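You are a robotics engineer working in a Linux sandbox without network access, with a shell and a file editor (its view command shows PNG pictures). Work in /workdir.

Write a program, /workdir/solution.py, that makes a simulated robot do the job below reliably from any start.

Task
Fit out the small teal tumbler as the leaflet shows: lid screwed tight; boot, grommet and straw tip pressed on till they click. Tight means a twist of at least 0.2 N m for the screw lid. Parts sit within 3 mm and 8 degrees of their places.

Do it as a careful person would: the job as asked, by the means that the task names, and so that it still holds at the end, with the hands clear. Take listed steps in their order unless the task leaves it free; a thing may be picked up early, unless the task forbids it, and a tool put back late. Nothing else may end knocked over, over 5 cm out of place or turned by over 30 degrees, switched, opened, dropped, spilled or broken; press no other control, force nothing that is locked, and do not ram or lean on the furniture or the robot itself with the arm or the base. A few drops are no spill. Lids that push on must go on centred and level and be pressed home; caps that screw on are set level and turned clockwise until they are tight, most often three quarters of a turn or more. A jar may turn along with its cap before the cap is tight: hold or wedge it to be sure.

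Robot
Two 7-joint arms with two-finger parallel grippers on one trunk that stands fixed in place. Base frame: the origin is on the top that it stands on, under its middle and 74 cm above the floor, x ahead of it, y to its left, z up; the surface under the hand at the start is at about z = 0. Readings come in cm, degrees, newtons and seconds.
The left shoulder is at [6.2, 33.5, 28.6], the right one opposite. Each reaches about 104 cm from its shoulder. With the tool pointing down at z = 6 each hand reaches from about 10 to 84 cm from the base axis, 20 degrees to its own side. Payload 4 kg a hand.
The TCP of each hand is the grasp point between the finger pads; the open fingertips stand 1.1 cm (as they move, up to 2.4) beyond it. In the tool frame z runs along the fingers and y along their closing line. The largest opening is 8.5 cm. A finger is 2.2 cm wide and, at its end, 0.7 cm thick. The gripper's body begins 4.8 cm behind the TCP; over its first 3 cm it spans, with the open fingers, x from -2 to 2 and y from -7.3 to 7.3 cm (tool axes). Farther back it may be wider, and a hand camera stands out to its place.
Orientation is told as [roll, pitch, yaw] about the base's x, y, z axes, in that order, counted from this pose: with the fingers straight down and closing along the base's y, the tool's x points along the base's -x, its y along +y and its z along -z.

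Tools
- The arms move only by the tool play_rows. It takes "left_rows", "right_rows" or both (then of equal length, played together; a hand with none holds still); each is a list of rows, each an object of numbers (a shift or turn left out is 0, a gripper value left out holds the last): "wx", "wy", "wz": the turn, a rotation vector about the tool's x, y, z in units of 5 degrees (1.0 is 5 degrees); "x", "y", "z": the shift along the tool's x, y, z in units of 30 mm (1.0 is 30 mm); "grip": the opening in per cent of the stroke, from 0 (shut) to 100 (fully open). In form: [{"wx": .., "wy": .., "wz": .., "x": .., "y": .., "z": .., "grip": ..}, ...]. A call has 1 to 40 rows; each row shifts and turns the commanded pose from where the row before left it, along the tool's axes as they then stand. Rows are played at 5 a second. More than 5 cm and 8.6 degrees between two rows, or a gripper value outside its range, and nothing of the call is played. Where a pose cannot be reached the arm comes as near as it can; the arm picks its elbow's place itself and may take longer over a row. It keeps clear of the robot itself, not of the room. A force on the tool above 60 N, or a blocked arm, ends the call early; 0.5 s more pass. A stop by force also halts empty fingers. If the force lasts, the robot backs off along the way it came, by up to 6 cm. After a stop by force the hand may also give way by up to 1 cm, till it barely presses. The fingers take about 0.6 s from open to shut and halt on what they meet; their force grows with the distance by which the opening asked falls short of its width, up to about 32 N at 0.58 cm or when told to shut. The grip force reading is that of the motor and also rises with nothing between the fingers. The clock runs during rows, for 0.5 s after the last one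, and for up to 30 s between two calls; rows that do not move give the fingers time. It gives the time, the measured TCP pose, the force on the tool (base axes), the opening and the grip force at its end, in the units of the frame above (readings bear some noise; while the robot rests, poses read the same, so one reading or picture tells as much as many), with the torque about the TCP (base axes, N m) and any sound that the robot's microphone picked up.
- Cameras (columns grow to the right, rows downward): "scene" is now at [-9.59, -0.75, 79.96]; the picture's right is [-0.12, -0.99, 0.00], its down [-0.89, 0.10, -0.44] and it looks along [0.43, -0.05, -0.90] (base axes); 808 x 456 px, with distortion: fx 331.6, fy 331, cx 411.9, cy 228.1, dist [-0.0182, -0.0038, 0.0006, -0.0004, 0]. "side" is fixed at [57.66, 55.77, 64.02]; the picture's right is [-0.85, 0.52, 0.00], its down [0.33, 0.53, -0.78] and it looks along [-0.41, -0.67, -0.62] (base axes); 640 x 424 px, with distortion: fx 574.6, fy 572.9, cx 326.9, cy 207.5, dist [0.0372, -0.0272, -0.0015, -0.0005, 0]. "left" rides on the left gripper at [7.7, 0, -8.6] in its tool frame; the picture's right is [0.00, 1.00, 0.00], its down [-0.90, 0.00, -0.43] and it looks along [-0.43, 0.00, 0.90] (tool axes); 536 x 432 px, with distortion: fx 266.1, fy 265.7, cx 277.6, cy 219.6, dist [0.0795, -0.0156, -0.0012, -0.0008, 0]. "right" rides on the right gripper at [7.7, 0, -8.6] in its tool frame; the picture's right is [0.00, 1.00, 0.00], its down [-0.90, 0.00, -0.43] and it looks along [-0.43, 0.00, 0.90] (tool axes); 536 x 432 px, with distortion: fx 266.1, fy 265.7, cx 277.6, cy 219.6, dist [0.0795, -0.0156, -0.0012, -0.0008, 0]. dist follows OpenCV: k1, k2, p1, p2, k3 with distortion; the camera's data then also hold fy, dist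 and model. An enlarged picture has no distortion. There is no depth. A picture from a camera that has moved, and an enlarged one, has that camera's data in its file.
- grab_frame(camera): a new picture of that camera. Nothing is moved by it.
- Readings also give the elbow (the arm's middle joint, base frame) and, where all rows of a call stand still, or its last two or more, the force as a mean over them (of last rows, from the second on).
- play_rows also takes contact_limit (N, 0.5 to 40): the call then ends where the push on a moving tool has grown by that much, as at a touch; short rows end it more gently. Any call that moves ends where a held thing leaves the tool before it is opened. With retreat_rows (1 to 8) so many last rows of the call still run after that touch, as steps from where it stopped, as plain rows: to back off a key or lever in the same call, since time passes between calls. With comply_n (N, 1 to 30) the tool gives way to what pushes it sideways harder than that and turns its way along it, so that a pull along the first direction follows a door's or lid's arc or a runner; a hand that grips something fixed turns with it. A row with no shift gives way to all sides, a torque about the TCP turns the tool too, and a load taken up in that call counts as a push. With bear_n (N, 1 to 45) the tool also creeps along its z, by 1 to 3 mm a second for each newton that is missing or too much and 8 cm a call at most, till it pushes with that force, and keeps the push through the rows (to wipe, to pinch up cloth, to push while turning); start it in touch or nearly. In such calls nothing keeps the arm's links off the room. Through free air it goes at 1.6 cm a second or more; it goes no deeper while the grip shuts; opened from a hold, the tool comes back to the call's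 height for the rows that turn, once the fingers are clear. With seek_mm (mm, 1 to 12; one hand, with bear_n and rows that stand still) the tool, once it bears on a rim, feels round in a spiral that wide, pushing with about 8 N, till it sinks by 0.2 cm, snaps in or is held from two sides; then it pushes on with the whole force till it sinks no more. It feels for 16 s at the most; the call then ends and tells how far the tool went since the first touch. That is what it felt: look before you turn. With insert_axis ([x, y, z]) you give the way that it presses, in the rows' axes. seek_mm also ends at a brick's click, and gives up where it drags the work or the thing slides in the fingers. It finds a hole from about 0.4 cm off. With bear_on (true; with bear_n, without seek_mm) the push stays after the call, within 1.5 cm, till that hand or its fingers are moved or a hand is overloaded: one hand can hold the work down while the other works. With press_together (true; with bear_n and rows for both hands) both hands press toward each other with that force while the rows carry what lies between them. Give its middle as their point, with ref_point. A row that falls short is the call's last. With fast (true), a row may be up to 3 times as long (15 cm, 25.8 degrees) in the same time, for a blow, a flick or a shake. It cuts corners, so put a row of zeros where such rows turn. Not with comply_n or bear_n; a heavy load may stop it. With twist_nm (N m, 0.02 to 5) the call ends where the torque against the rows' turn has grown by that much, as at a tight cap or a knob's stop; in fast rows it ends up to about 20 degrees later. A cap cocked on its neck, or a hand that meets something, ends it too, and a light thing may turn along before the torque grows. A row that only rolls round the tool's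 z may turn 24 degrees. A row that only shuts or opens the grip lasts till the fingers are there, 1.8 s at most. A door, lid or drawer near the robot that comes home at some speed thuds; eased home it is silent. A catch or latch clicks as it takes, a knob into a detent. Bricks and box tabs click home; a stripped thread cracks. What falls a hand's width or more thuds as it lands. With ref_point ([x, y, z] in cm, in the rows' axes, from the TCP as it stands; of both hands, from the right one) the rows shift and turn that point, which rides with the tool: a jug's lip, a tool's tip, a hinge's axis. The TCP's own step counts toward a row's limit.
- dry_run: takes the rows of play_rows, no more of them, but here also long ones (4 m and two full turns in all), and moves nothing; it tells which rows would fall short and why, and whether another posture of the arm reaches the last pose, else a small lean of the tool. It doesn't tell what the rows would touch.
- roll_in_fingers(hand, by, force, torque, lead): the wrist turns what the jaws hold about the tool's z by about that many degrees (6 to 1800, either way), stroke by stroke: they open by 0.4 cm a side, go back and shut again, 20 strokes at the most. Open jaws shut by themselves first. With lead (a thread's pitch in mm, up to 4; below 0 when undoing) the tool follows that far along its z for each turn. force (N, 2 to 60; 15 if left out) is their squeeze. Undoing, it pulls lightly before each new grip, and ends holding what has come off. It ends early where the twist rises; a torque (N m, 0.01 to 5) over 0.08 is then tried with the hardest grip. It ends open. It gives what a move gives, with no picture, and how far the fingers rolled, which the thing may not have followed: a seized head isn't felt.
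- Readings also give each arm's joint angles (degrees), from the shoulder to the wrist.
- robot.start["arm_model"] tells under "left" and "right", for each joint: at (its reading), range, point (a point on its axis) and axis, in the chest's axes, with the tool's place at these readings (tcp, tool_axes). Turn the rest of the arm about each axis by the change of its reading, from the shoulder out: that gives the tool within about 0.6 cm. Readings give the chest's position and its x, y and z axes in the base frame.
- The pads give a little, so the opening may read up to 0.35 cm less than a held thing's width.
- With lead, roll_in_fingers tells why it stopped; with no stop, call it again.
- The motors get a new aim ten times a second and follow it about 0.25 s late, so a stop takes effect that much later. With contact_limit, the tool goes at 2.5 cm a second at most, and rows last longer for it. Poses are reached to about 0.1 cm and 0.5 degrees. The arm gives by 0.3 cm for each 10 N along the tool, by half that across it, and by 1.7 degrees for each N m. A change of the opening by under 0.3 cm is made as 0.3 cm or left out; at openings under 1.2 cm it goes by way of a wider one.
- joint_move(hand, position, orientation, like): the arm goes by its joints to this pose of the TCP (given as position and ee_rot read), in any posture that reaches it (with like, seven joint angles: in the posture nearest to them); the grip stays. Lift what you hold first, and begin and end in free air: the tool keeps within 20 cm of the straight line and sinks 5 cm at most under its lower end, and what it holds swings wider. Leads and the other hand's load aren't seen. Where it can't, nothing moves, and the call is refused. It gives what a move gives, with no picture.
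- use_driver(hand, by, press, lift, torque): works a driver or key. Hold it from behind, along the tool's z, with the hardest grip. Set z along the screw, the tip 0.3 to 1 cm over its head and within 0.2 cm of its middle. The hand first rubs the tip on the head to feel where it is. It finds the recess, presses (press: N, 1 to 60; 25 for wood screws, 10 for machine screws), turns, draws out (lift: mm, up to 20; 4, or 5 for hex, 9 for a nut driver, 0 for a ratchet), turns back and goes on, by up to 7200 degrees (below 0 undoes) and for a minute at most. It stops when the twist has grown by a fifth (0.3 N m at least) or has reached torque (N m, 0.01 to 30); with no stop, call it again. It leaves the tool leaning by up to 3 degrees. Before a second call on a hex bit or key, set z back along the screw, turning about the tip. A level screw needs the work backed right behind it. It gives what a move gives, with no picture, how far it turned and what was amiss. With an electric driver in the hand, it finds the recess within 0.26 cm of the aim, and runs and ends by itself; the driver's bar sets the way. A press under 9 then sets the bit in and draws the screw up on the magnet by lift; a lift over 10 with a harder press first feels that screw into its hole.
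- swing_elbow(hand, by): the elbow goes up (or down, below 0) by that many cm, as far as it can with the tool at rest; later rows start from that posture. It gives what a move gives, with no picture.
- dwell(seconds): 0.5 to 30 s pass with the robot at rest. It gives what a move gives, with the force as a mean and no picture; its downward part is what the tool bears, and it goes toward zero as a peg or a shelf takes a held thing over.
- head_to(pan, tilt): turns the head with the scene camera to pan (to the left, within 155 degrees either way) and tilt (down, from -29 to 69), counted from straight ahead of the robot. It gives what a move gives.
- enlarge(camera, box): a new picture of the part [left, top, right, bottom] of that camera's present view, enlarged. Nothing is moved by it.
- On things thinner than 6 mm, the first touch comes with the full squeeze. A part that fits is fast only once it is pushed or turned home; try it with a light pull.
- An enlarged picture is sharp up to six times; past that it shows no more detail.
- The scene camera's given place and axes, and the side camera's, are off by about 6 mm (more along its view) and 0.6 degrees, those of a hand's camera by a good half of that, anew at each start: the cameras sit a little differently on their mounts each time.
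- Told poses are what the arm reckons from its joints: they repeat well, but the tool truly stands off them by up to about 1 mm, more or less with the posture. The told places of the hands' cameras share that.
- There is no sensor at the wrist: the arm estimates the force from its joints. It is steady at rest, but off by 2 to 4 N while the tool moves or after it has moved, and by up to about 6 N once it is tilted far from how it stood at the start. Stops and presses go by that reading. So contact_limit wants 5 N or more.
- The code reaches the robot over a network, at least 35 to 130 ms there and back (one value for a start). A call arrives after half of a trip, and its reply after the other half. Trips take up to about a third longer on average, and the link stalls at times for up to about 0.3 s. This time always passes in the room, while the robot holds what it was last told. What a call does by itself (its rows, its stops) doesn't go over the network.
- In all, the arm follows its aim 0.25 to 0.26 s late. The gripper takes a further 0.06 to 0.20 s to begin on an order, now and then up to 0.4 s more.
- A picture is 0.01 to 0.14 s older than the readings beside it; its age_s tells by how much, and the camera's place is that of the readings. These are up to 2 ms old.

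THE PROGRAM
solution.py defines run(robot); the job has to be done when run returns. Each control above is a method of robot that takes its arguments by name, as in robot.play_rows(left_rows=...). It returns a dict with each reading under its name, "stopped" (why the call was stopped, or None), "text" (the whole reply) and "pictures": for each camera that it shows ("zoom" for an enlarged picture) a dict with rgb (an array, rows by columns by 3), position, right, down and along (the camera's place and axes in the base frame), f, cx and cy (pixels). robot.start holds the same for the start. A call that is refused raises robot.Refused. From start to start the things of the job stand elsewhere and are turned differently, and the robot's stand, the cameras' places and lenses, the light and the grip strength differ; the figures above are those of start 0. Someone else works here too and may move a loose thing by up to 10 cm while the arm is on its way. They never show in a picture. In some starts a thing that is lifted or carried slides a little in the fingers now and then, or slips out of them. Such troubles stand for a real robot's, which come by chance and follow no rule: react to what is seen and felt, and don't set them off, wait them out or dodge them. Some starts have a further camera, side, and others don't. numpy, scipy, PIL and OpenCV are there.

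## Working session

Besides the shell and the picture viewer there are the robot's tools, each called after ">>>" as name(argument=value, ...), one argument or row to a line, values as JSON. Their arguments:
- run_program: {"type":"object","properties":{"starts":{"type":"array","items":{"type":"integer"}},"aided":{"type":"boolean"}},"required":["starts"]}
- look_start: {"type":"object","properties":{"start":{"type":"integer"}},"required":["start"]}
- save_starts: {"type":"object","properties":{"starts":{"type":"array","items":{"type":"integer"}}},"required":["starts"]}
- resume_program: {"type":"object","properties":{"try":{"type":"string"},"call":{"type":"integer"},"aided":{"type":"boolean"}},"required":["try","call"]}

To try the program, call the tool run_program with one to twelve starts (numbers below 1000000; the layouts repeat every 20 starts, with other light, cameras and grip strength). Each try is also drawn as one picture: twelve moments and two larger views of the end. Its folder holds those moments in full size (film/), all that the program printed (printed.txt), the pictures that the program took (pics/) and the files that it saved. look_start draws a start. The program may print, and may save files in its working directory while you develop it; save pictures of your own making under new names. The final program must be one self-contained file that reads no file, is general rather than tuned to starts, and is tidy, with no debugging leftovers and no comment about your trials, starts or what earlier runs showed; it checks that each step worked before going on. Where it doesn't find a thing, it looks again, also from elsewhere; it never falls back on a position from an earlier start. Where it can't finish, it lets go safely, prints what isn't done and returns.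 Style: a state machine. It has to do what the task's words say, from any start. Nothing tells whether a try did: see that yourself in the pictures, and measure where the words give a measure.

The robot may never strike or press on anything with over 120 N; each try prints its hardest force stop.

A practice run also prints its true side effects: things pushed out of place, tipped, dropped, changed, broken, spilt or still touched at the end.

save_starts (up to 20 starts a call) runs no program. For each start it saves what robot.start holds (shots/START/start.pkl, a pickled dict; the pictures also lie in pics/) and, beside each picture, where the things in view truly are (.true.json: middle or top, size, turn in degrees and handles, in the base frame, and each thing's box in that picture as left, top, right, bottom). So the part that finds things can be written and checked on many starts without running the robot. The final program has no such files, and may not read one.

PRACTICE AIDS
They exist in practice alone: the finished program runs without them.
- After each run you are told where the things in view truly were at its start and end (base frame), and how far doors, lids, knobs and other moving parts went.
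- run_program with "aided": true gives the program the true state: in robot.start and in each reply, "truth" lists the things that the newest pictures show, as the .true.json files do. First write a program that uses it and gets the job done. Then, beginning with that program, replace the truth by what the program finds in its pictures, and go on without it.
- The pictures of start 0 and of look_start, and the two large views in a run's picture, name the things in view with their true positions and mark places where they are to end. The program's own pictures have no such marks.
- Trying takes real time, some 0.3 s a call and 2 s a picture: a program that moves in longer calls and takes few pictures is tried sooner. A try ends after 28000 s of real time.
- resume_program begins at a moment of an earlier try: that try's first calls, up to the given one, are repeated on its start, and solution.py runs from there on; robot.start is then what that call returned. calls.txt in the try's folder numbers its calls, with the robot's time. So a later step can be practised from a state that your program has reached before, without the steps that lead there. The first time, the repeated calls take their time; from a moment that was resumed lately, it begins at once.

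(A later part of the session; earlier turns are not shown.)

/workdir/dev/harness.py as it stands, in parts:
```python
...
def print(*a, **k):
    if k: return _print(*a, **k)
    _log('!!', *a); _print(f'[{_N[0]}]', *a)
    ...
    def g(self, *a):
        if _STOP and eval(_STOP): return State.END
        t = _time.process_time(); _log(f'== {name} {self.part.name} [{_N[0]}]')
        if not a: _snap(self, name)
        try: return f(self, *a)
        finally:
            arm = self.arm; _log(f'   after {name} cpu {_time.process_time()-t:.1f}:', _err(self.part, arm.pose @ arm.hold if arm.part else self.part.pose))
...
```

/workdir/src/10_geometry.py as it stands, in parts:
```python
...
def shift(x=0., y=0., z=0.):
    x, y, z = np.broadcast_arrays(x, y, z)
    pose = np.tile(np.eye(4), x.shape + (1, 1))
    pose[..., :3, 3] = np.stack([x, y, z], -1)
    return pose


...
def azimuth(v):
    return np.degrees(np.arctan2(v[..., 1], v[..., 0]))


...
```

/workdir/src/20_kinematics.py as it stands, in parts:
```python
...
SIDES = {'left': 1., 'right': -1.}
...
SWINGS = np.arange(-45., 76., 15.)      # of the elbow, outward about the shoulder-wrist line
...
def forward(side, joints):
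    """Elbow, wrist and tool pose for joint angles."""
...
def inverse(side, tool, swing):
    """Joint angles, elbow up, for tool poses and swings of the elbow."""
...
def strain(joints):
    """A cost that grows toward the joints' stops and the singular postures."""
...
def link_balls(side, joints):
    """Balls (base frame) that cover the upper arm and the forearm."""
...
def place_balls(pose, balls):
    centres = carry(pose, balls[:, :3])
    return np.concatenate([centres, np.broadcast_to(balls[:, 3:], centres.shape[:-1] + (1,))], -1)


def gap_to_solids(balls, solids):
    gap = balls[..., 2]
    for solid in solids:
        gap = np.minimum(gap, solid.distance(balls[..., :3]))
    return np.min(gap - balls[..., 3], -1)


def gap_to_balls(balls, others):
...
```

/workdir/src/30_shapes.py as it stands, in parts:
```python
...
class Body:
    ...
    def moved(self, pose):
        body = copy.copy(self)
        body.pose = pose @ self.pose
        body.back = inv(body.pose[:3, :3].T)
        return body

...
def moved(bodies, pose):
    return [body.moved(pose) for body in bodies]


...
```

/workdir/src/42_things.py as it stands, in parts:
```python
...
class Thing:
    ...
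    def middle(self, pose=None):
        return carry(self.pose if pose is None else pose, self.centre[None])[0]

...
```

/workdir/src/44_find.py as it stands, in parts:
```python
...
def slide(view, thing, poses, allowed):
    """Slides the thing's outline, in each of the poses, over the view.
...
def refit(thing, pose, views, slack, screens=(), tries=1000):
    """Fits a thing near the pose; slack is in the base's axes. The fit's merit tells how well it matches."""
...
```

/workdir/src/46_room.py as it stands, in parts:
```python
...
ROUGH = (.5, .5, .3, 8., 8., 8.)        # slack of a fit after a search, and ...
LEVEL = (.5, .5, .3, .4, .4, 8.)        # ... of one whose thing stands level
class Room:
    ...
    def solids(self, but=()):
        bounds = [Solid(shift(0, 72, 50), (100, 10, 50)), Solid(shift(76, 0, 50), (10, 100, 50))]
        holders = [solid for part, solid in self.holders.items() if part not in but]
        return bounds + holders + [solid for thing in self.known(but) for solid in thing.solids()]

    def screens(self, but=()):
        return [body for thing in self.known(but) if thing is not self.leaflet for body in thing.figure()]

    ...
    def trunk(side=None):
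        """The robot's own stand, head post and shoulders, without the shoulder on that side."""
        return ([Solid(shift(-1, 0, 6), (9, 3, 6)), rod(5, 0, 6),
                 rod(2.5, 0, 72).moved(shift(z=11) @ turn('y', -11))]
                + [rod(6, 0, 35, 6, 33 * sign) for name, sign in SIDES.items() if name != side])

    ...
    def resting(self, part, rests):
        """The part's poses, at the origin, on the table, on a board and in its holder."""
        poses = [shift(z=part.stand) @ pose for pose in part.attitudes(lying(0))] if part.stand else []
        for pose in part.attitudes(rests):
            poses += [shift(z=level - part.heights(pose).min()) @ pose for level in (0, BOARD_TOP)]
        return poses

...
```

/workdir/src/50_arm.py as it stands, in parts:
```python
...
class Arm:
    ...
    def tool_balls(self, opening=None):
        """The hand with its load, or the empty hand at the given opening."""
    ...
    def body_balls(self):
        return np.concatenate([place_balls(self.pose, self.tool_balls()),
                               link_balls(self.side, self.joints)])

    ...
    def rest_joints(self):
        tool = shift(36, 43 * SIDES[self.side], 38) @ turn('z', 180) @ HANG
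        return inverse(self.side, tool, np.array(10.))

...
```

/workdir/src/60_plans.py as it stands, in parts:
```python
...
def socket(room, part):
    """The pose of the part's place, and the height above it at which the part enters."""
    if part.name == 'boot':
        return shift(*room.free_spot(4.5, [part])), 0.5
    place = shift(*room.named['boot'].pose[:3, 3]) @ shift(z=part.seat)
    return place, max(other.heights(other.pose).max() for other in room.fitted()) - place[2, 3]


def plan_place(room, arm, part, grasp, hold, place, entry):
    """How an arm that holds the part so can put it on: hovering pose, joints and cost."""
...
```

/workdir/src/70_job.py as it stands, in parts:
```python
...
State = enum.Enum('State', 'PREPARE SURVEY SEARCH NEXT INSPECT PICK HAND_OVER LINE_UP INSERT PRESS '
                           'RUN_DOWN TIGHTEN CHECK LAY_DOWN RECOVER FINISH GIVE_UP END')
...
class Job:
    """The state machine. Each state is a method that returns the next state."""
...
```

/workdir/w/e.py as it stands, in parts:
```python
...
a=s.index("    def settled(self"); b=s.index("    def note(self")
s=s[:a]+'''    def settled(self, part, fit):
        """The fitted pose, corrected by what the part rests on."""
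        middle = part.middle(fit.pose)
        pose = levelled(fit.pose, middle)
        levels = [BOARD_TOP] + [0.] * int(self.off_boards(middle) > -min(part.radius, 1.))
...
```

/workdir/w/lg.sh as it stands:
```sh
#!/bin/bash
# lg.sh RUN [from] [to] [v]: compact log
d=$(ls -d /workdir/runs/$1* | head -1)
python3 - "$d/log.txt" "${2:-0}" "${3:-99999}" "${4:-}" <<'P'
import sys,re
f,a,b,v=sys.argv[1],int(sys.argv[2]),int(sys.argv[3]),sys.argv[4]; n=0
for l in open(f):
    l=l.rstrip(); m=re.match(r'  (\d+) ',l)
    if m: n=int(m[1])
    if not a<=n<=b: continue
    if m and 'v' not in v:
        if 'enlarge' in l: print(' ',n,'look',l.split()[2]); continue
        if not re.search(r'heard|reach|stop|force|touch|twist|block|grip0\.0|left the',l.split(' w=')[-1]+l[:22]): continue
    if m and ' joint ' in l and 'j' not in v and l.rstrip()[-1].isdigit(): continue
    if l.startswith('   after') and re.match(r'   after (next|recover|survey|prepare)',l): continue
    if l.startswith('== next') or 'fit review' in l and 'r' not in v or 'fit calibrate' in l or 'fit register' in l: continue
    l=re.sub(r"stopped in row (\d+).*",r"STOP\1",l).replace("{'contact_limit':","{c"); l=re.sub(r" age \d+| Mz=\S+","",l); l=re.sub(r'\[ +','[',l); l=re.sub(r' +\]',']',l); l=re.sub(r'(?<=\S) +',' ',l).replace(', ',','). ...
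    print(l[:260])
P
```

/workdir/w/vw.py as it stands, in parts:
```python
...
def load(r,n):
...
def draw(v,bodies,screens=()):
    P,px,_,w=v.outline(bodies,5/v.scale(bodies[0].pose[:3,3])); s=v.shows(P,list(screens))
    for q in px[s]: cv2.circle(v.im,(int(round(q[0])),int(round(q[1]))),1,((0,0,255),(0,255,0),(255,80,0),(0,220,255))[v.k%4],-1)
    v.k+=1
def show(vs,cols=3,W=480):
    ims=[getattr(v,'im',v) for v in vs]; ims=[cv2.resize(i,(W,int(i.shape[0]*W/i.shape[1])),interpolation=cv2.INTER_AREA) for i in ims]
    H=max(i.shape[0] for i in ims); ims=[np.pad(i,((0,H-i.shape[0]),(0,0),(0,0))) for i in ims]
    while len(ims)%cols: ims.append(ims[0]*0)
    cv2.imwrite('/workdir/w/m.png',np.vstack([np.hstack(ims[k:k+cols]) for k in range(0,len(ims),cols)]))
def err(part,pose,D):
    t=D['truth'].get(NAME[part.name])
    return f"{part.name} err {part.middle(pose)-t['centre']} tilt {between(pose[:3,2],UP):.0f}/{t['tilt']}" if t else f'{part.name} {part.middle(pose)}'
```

View /workdir/w/m.png

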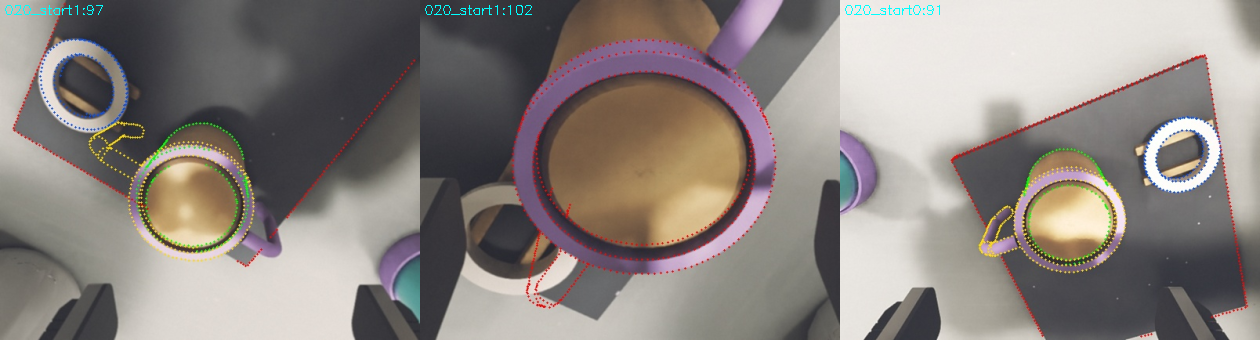

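```bash
cd /workdir; cat > w/a1.py <<'E'
from vw import *
v,room,D=load('020_start1',97); h=room.named['handle']; m=h.middle(); print(err(h,h.pose,D))
G=sorted(slide(v,h,room.resting(h,h.rests),lambda p,q:norm(p[:,:2]-m[:2],axis=1)<5),key=lambda g:-g[0])
for s,p in G[:10]: print(round(s,2),err(h,p,D),azimuth(p[:3,0]).round())
for sl in (ROUGH,LEVEL):
  for tr in (1000,3000):
    f=refit(h,h.pose,[v],sl,room.screens([h]),tr); print(f.merit,f.score,f.shown,f.support,err(h,f.pose,D))
draw(v,moved(h.bodies,f.pose)); e=v.im.copy(); px=v.edge_pixels.round().astype(int).clip(0,v.size-1); e[px[:,1],px[:,0]]=255,255,0
show([v.im[150:350,130:400],e[150:350,130:400]],2,600)
E
cd w; python3 a1.py
```

```text
handle err [ 0.26 -0.88 -0.01] tilt 1/0
0.59 handle err [-0.25 -0.02 -0.78] tilt 0/0 -83.0
0.57 handle err [0.06 0.12 0.11] tilt 0/0 -83.0
0.55 handle err [0.06 0.12 0.11] tilt 0/0 -97.0
0.54 handle err [-0.25 -0.02 -0.78] tilt 0/0 -97.0
0.52 handle err [-1.05 -0.03 -2.58] tilt 0/0 -97.0
0.51 handle err [-3.12 -1.51 -3.47] tilt 90/0 -118.0
0.51 handle err [-0.08  0.36  0.11] tilt 0/0 -97.0
0.51 handle err [-1.19 -0.47 -2.58] tilt 0/0 -97.0
0.5 handle err [-0.67  0.08 -0.78] tilt 0/0 -97.0
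0.5 handle err [-1.47  0.74 -1.67] tilt 90/0 62.0
0.49855182891476046 0.534062237174096 0.8338557993730408 116 handle err [-0.34  0.22  0.19] tilt 7/0
0.7116491510836833 0.780269058295964 0.8945783132530121 193 handle err [0.1  0.15 0.14] tilt 1/0
0.7095680863540381 0.7787742899850523 0.8945783132530121 193 handle err [0.13 0.16 0.16] tilt 1/0
0.7095680863540381 0.7787742899850523 0.8945783132530121 193 handle err [0.13 0.16 0.16] tilt 1/0
```

View /workdir/w/m.png

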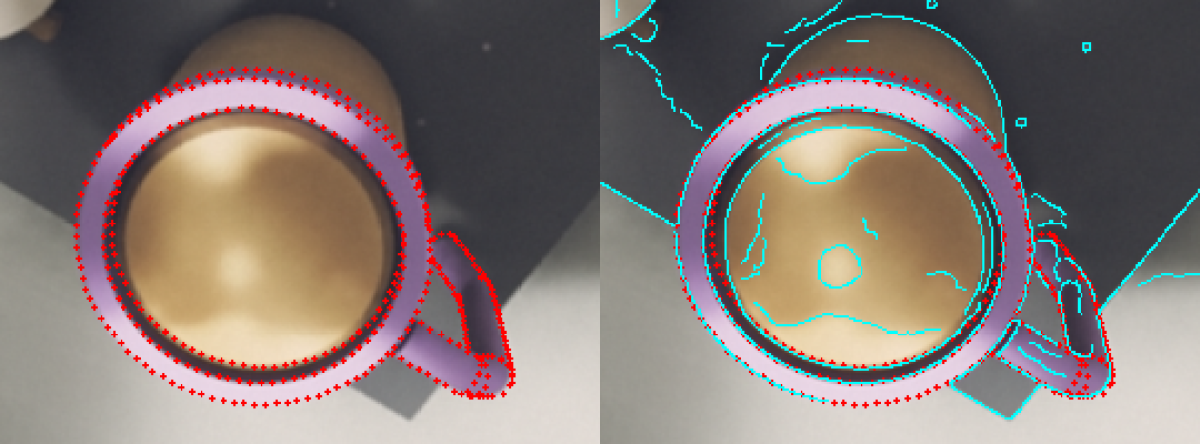

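```bash
cd /workdir; cat > w/st.py <<'E'
import glob,pickle,io,time,sys,numpy as np
for _f in sorted(glob.glob('/workdir/src/[0-7]*.py')): exec(compile(open(_f).read(),_f,'exec'))
np.set_printoptions(precision=2,suppress=True,linewidth=200)
def state(r,n):
    f=sorted(glob.glob(f'/workdir/runs/{r}*/state_{n:04d}_*.pkl'),key=__import__('os').path.getmtime)[-1]
    start={f'{s}_{k}':[0,0,0] for s in SIDES for k in('position','ee_rot')}
    job=Job(SimpleNamespace(start=start)); objs=[job, job.link, job.room, *job.arms, *job.room.fixtures, *job.room.parts]
    class U(pickle.Unpickler):
        def persistent_load(self,k):
            if isinstance(k,int): return objs[k]
            return globals()[k[1]] if k[0]=='c' else State[k[1]] if k[0]=='s' else job.room.parts[k[1]].grasps[min(k[2],len(job.room.parts[k[1]].grasps)-1)]
    for o,d in zip(objs,U(open(f,'rb')).load()[1]): vars(o).update(d)
    return job
E
cat > w/a2.py <<'E'
from st import *
j=state('020_start1',136); a=j.arm; room=j.room; S=room.solids()
pl,en=socket(room,j.part); hov,q,c=plan_place(room,a,j.part,a.grasp,a.hold,pl,en); print(a.joints,q,c)
def parts(q):
    tool=place_balls(forward(a.side,q)[2],a.tool_balls()); whole=np.concatenate([tool,link_balls(a.side,q)],-2)
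    return np.array([gap_to_solids(tool,S),gap_to_solids(tool,room.trunk()),gap_to_solids(link_balls(a.side,q),S),gap_to_solids(link_balls(a.side,q),room.trunk(a.side)),gap_to_balls(whole,a.other.body_balls())]), forward(a.side,q)[2][:3,3],strain(q)
for t in np.linspace(0,1,6): print(*parts(a.joints+(q-a.joints)*t))
for by in (6,14,24):
    tool=shift(z=by)@a.pose; ch=inverse(a.side,tool,SWINGS); k=np.argmin(np.abs(ch-a.joints).sum(1)+strain(ch)); print(by,ch[k],*parts(ch[k]))
print(a.rest_joints(), forward('right',a.rest_joints())[:2])
E
cd w; python3 a2.py
```

```text
[ 68.3  65.3 -14.6  37.2  13.6  78.8 -32.5] [ 40.07  26.94 -30.67  95.79  15.5   61.53  14.83] 0.20222849642969828
[ 2.86  6.43 19.46 10.82  3.62] [26.85 32.33  9.26] 0.060088888888889046
[ 0.63  9.68 20.4  15.92  4.8 ] [28.54 28.12 12.51] 0.0
[ 3.64 12.36 21.59 20.62  8.08] [29.34 23.26 15.42] 0.0
[ 6.52 14.95 22.41 23.12 11.86] [29.31 17.83 17.81] 0.0
[ 4.18 16.69 23.35 24.66 16.85] [28.58 11.89 19.52] 0.0
[ 4.5  16.04 24.38 25.84 20.78] [27.29  5.51 20.42] 0.0
6 [ 68.56  63.35 -16.31  30.49  14.67  87.39 -31.97] [ 4.69  9.19 19.94 13.39  3.37] [26.87 32.34 15.29] 0.2078851912533569
14 [ 75.87  65.82  46.27   9.95 -43.47 107.3  -23.52] [11.86  9.19 20.74 12.63 -0.4 ] [26.87 32.34 23.29] inf
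24 [ 73.23  61.31  45.31   1.91 -44.45 117.51 -26.84] [19.55  8.74 21.18 14.24  0.9 ] [25.85 29.09 31.47] inf
[-88.14   6.5  -76.11  91.33   6.32  87.12  11.8 ] (array([  4.98, -37.8 ,  70.39]), array([ 35.99, -42.98,  68.95]))
```

```bash
cd /workdir; w/lg.sh 020_start0 395 470 v | cut -c1-170 | sed 's/t=[0-9.]* //' | grep -v "fit \|look_for\|enlarge"
```

```text
  396 r n2 p=[21.18,-1.41,37.06] r=[0.1,0.5,0.2] F=[-0.7,-0.7,-0.9] w=0.81 T[21.1,-1.4,28.2]/2 T[21.5,-1.3,6.8]/0
     held straw at [21.34 -1.29 28.17] err [0.24 0.11 -0.03] tilt 5.0/2 | top grommet at [21.27 -1.26 13.96] err [-0.23 0.04 -0.04] tilt 0.0/0
  398 r n3 p=[20.39,-1.41,33.69] r=[0.3,-4.7,-1.8] F=[0.5,1.0,-0.3] w=0.81 T[21.1,-1.4,24.8]/3 T[21.5,-1.3,6.8]/0
     held straw at [21.35 -1.32 24.85] err [0.25 0.08 0.05] tilt 0.5/3 | top grommet at [21.32 -1.27 13.96] err [-0.18 0.03 -0.04] tilt 0.0/0
   after line_up cpu 0.5: straw at [21.35 -1.32 24.85] err [0.25 0.08 0.05] tilt 0.5/3
== insert straw [399]
  400 r n2 p=[20.4,-1.42,32.87] r=[0.3,-4.2,-1.8] F=[0.1,-0.5,-1.0] w=0.81 T[21.0,-1.4,24.0]/3 T[21.5,-1.3,6.8]/0
  401 r n8 p=[20.47,-1.4,31.49] r=[0.3,-4.2,-1.8] F=[0.9,0.7,-1.9] w=0.81 T[21.1,-1.4,22.6]/3 T[21.5,-1.3,6.8]/0 {c 6.0}
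  402 r n25 p=[20.48,-1.32,26.17] r=[0.3,-4.2,-1.8] F=[0.3,-0.2,0.1] w=0.81 T[21.2,-1.3,17.3]/4 T[21.5,-1.3,6.8]/0 {c 6.0} STOP13
  403 r n15 p=[20.49,-1.31,25.55] r=[0.3,-4.3,-1.8] F=[0.3,0.0,0.3] w=0.81 T[21.2,-1.3,16.7]/4 T[21.5,-1.3,6.8]/0 {c 6.0} STOP4
  404 r n13 p=[20.38,-1.44,19.65] r=[0.7,-4.2,-1.3] F=[0.4,0.2,-1.3] w=0.81 T[21.1,-1.3,10.8]/4 T[21.2,-1.3,6.9]/2 {c 6.0}
  405 r n7 p=[20.42,-1.39,19.1] r=[0.7,-4.3,-1.4] F=[-0.5,0.3,-0.4] w=0.81 T[21.1,-1.3,10.2]/4 T[21.2,-1.3,6.9]/2 {c 6.0} STOP6
  406 r n5 p=[20.44,-1.35,19.09] r=[0.7,-4.1,-1.3] F=[-0.4,0.7,-0.1] w=0.81 T[21.1,-1.3,10.2]/4 T[21.2,-1.3,6.9]/2 {c 6.0} STOP3
  407 r grip2.6 p=[20.44,-1.44,19.1] r=[0.7,-4.1,-1.3] F=[-0.3,0.6,-0.3] w=2.65 T[21.5,-1.2,10.1]/1 T[21.4,-1.2,6.8]/0
  408 r n5 p=[20.35,-1.39,23.15] r=[0.4,-4.3,-1.3] F=[-0.6,0.9,-2.0] w=2.65 T[21.5,-1.2,10.1]/1 T[21.4,-1.2,6.8]/0
   after insert cpu 0.0: straw at [21.32 -1.27 10.1] err [-0.18 -0.07 0.] tilt 0.0/1
== check straw [408]
   after check cpu 0.4: straw at [21.28 -1.11 10.1] err [-0.22 0.09 0.] tilt 0.0/1
== inspect daisy [410]
  413 r grip8.5 p=[23.48,-16.9,11.18] r=[-0.2,-0.1,-0.1] F=[-0.3,-0.2,-1.1] w=8.48 T[23.8,-16.8,3.2]/0 T[21.4,-1.2,6.8]/0
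   after inspect cpu 3.7: daisy at [23.69 -16.75 3.15] err [-0.11 0.05 -0.05] tilt 0.0/0
== pick daisy [414]
  415 r grip5.1 p=[23.48,-16.9,11.18] r=[-0.2,-0.1,-0.1] F=[-0.3,-0.1,-1.0] w=5.07 T[23.8,-16.8,3.2]/0 T[21.4,-1.2,6.8]/0
  418 r n2 p=[23.7,-16.73,7.3] r=[0.2,0.2,12.3] F=[1.4,0.3,-0.5] w=5.07 T[23.8,-16.8,3.2]/0 T[21.4,-1.2,6.8]/0
  419 r n6 p=[23.69,-16.72,4.84] r=[0.3,0.2,12.3] F=[-0.9,-0.3,-1.8] w=5.07 T[23.8,-16.8,3.2]/0 T[21.4,-1.2,6.8]/0 {c 7}
  420 r grip0.0 p=[23.7,-16.74,4.84] r=[0.2,0.2,12.3] F=[-0.7,-0.4,-1.5] w=3.51 T[23.8,-16.7,3.2]/4 T[21.4,-1.2,6.8]/0
  421 r n10 p=[23.71,-16.73,8.82] r=[0.2,0.2,12.3] F=[1.3,1.2,-0.7] w=3.51 T[23.8,-16.7,7.2]/4 T[21.4,-1.2,6.8]/0 {c 15}
   after pick cpu 0.3: daisy at [23.75 -16.74 7.14] err [-0.05 -0.04 -0.06] tilt 0.1/4
== line_up daisy [421]
  424 r n2 p=[21.21,-1.09,25.71] r=[0.4,0.4,17.3] F=[0.1,1.1,0.3] w=3.51 T[21.3,-1.1,24.1]/4 T[21.4,-1.2,6.8]/0
     held daisy at [21.26 -0.95 24.04] err [-0.04 0.15 -0.06] tilt 3.4/4 | top straw at [21.32 -1.19 10.1] err [-0.18 0.01 0.] tilt 0.7/1
  426 r n3 p=[21.18,-1.22,22.37] r=[-3.1,0.4,17.7] F=[0.7,0.4,-1.3] w=3.51 T[21.3,-1.3,20.8]/1 T[21.4,-1.2,6.8]/0
     held daisy at [21.21 -1.16 20.7] err [-0.09 0.14 -0.1] tilt 0.3/1 | top straw at [21.3 -1.19 10.1] err [-0.2 0.01 0.] tilt 0.5/1
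   after line_up cpu 0.7: daisy at [21.21 -1.16 20.7] err [-0.09 0.14 -0.1] tilt 0.3/1
== insert daisy [427]
  428 r n2 p=[21.18,-1.2,21.6] r=[-3.1,0.4,17.7] F=[1.5,-0.6,-1.2] w=3.51 T[21.3,-1.3,20.0]/1 T[21.4,-1.2,6.8]/0
  429 r n9 p=[21.2,-1.19,20.3] r=[-3.6,0.5,17.6] F=[-0.9,0.6,-1.6] w=3.51 T[21.3,-1.2,18.7]/0 T[21.4,-1.2,6.8]/0 {c 6.0}
  430 r n7 p=[21.18,-1.19,17.66] r=[-3.6,0.5,17.6] F=[1.3,-0.9,-0.6] w=3.51 T[21.3,-1.3,16.1]/0 T[21.4,-1.2,6.8]/0 {c 6.0}
  431 r n8 p=[21.24,-1.14,16.86] r=[-3.6,0.5,17.6] F=[0.1,0.6,-0.2] w=3.51 T[21.3,-1.2,15.3]/0 T[21.4,-1.2,6.8]/0 {c 6.0} STOP7
  432 r n4 p=[21.21,-1.13,16.86] r=[-3.5,0.2,17.3] F=[0.3,0.1,-1.0] w=3.51 T[21.3,-1.2,15.3]/0 T[21.4,-1.2,6.8]/0 {c 6.0} STOP3
  433 r grip5.1 p=[21.2,-1.14,16.86] r=[-3.5,0.2,17.3] F=[0.0,0.0,-1.5] w=5.07 T[21.3,-1.2,15.3]/0 T[21.4,-1.2,6.8]/0
  434 r n8 p=[21.16,-1.16,23.16] r=[-3.5,0.2,17.3] F=[1.9,-0.2,-1.5] w=5.07 T[21.3,-1.2,15.3]/0 T[21.4,-1.2,6.8]/0
   after insert cpu 0.0: daisy at [21.25 -1.14 15.25] err [-0.05 0.06 -0.05] tilt 0.0/0
== check daisy [434]
   after check cpu 0.5: daisy at [21.28 -1.13 15.25] err [-0.02 0.07 -0.05] tilt 0.0/0
== inspect tip [436]
  444 l grip8.5 p=[22.4,-22.31,11.93] r=[0.0,0.0,-60.2] F=[1.9,1.8,1.5] w=8.48 T[22.1,-22.0,3.9]/0 T[21.4,-1.2,6.8]/0
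   after inspect cpu 0.7: tip at [22.08 -21.83 3.91] err [-0.02 0.17 0.01] tilt 0.0/0
== pick tip [445]
  446 l grip2.9 p=[22.4,-22.31,11.91] r=[0.0,0.0,-60.2] F=[1.8,1.7,1.5] w=2.89 T[22.1,-22.0,3.9]/0 T[21.4,-1.2,6.8]/0
  449 l n2 p=[22.1,-21.84,9.1] r=[0.0,0.0,-60.2] F=[2.0,2.1,1.4] w=2.89 T[22.1,-22.0,3.9]/0 T[21.4,-1.2,6.8]/0
  450 l n8 p=[22.11,-21.89,5.87] r=[0.0,0.0,-60.1] F=[0.9,1.7,0.5] w=2.89 T[22.1,-22.0,3.9]/0 T[21.4,-1.2,6.8]/0 {c 7}
  451 l grip0.0 p=[22.11,-21.9,5.89] r=[0.0,0.0,-60.1] F=[1.3,2.0,1.1] w=1.27 T[22.1,-22.0,3.9]/0 T[21.4,-1.2,6.8]/0
  452 l n9 p=[22.08,-21.81,9.88] r=[0.0,0.0,-60.2] F=[1.5,2.8,1.0] w=1.27 T[22.1,-21.9,7.9]/0 T[21.4,-1.2,6.8]/0 {c 15}
   after pick cpu 0.3: tip at [22.09 -21.77 7.92] err [-0.01 0.13 0.02] tilt 0.0/0
== line_up tip [452]
  454 l n2 p=[21.28,-1.19,26.73] r=[-0.1,-0.1,-60.0] F=[2.4,1.8,1.1] w=1.27 T[21.3,-1.3,24.7]/0 T[21.4,-1.2,6.8]/0
     held tip at [21.27 -1.12 24.77] err [-0.03 0.18 0.07] tilt 0.1/0 | top daisy at [21.31 -1.04 15.25] err [0.01 0.16 -0.05] tilt 0.0/0
  456 l n3 p=[21.03,-1.16,23.49] r=[-0.1,-0.1,-60.0] F=[1.9,1.2,0.9] w=1.27 T[21.1,-1.3,21.5]/0 T[21.4,-1.2,6.8]/0
     held tip at [21.01 -1.1 21.53] err [-0.09 0.2 0.03] tilt 0.3/0 | top daisy at [21.32 -1.03 15.25] err [0.02 0.17 -0.05] tilt 0.0/0
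   after line_up cpu 0.5: tip at [21.01 -1.1 21.53] err [-0.09 0.2 0.03] tilt 0.3/0
== insert tip [457]
  458 l n2 p=[21.06,-1.2,22.69] r=[-0.1,-0.1,-60.0] F=[2.2,2.6,1.5] w=1.27 T[21.1,-1.3,20.7]/0 T[21.4,-1.2,6.8]/0
  459 l n2 p=[21.05,-1.19,22.47] r=[-0.1,-0.1,-60.0] F=[2.3,2.0,1.9] w=1.27 T[21.1,-1.3,20.5]/0 T[21.4,-1.2,6.8]/0 {c 6.0}
  460 l n10 p=[21.1,-1.16,21.77] r=[-0.1,-0.1,-60.0] F=[-0.2,2.5,1.4] w=1.27 T[21.1,-1.3,19.8]/0 T[21.4,-1.2,6.8]/0 {c 6.0} STOP7
  461 l n6 p=[21.05,-1.24,21.76] r=[0.0,-0.1,-60.0] F=[1.8,3.2,2.9] w=1.27 T[21.1,-1.4,19.7]/0 T[21.4,-1.2,6.8]/0 {c 6.0} STOP3
  462 l n2 p=[21.05,-1.21,21.73] r=[0.0,-0.2,-60.0] F=[1.2,2.7,5.3] w=1.27 T[21.1,-1.3,19.7]/0 T[21.4,-1.2,6.8]/0
  463 l n2 p=[21.06,-1.24,21.72] r=[0.0,-0.2,-60.0] F=[1.1,3.1,7.6] w=1.27 T[21.1,-1.4,19.7]/0 T[21.4,-1.2,6.8]/0
  464 l n2 p=[21.07,-1.22,21.7] r=[0.0,-0.3,-60.0] F=[1.8,3.5,9.1] w=1.27 T[21.1,-1.3,19.7]/0 T[21.4,-1.2,6.8]/0
  465 l n2 p=[21.09,-1.26,21.63] r=[0.0,-0.3,-60.0] F=[-0.5,3.6,10.6] w=1.27 T[21.1,-1.4,19.6]/0 T[21.4,-1.3,6.8]/0
  466 l n2 p=[21.09,-1.21,21.36] r=[0.0,-0.2,-60.0] F=[0.3,1.4,6.6] w=1.27 T[21.1,-1.3,19.3]/0 T[21.4,-1.2,6.8]/0 heard: snap
  467 l grip2.9 p=[21.09,-1.2,21.38] r=[0.0,-0.1,-60.0] F=[0.0,1.6,1.8] w=2.83 T[21.1,-1.3,19.4]/0 T[21.4,-1.2,6.8]/0
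  468 l n6 p=[21.05,-1.19,25.12] r=[0.0,-0.2,-60.0] F=[1.1,3.9,1.1] w=2.89 T[21.1,-1.3,19.4]/0 T[21.4,-1.2,6.8]/0
   after insert cpu 0.0: tip at [21.05 -1.12 19.31] err [-0.05 0.18 -0.09] tilt 0.0/0
== check tip [468]
   after check cpu 0.4: tip at [21.3 -1.06 19.31] err [0.2 0.24 -0.09] tilt 0.0/0
== finish tip [470]
```

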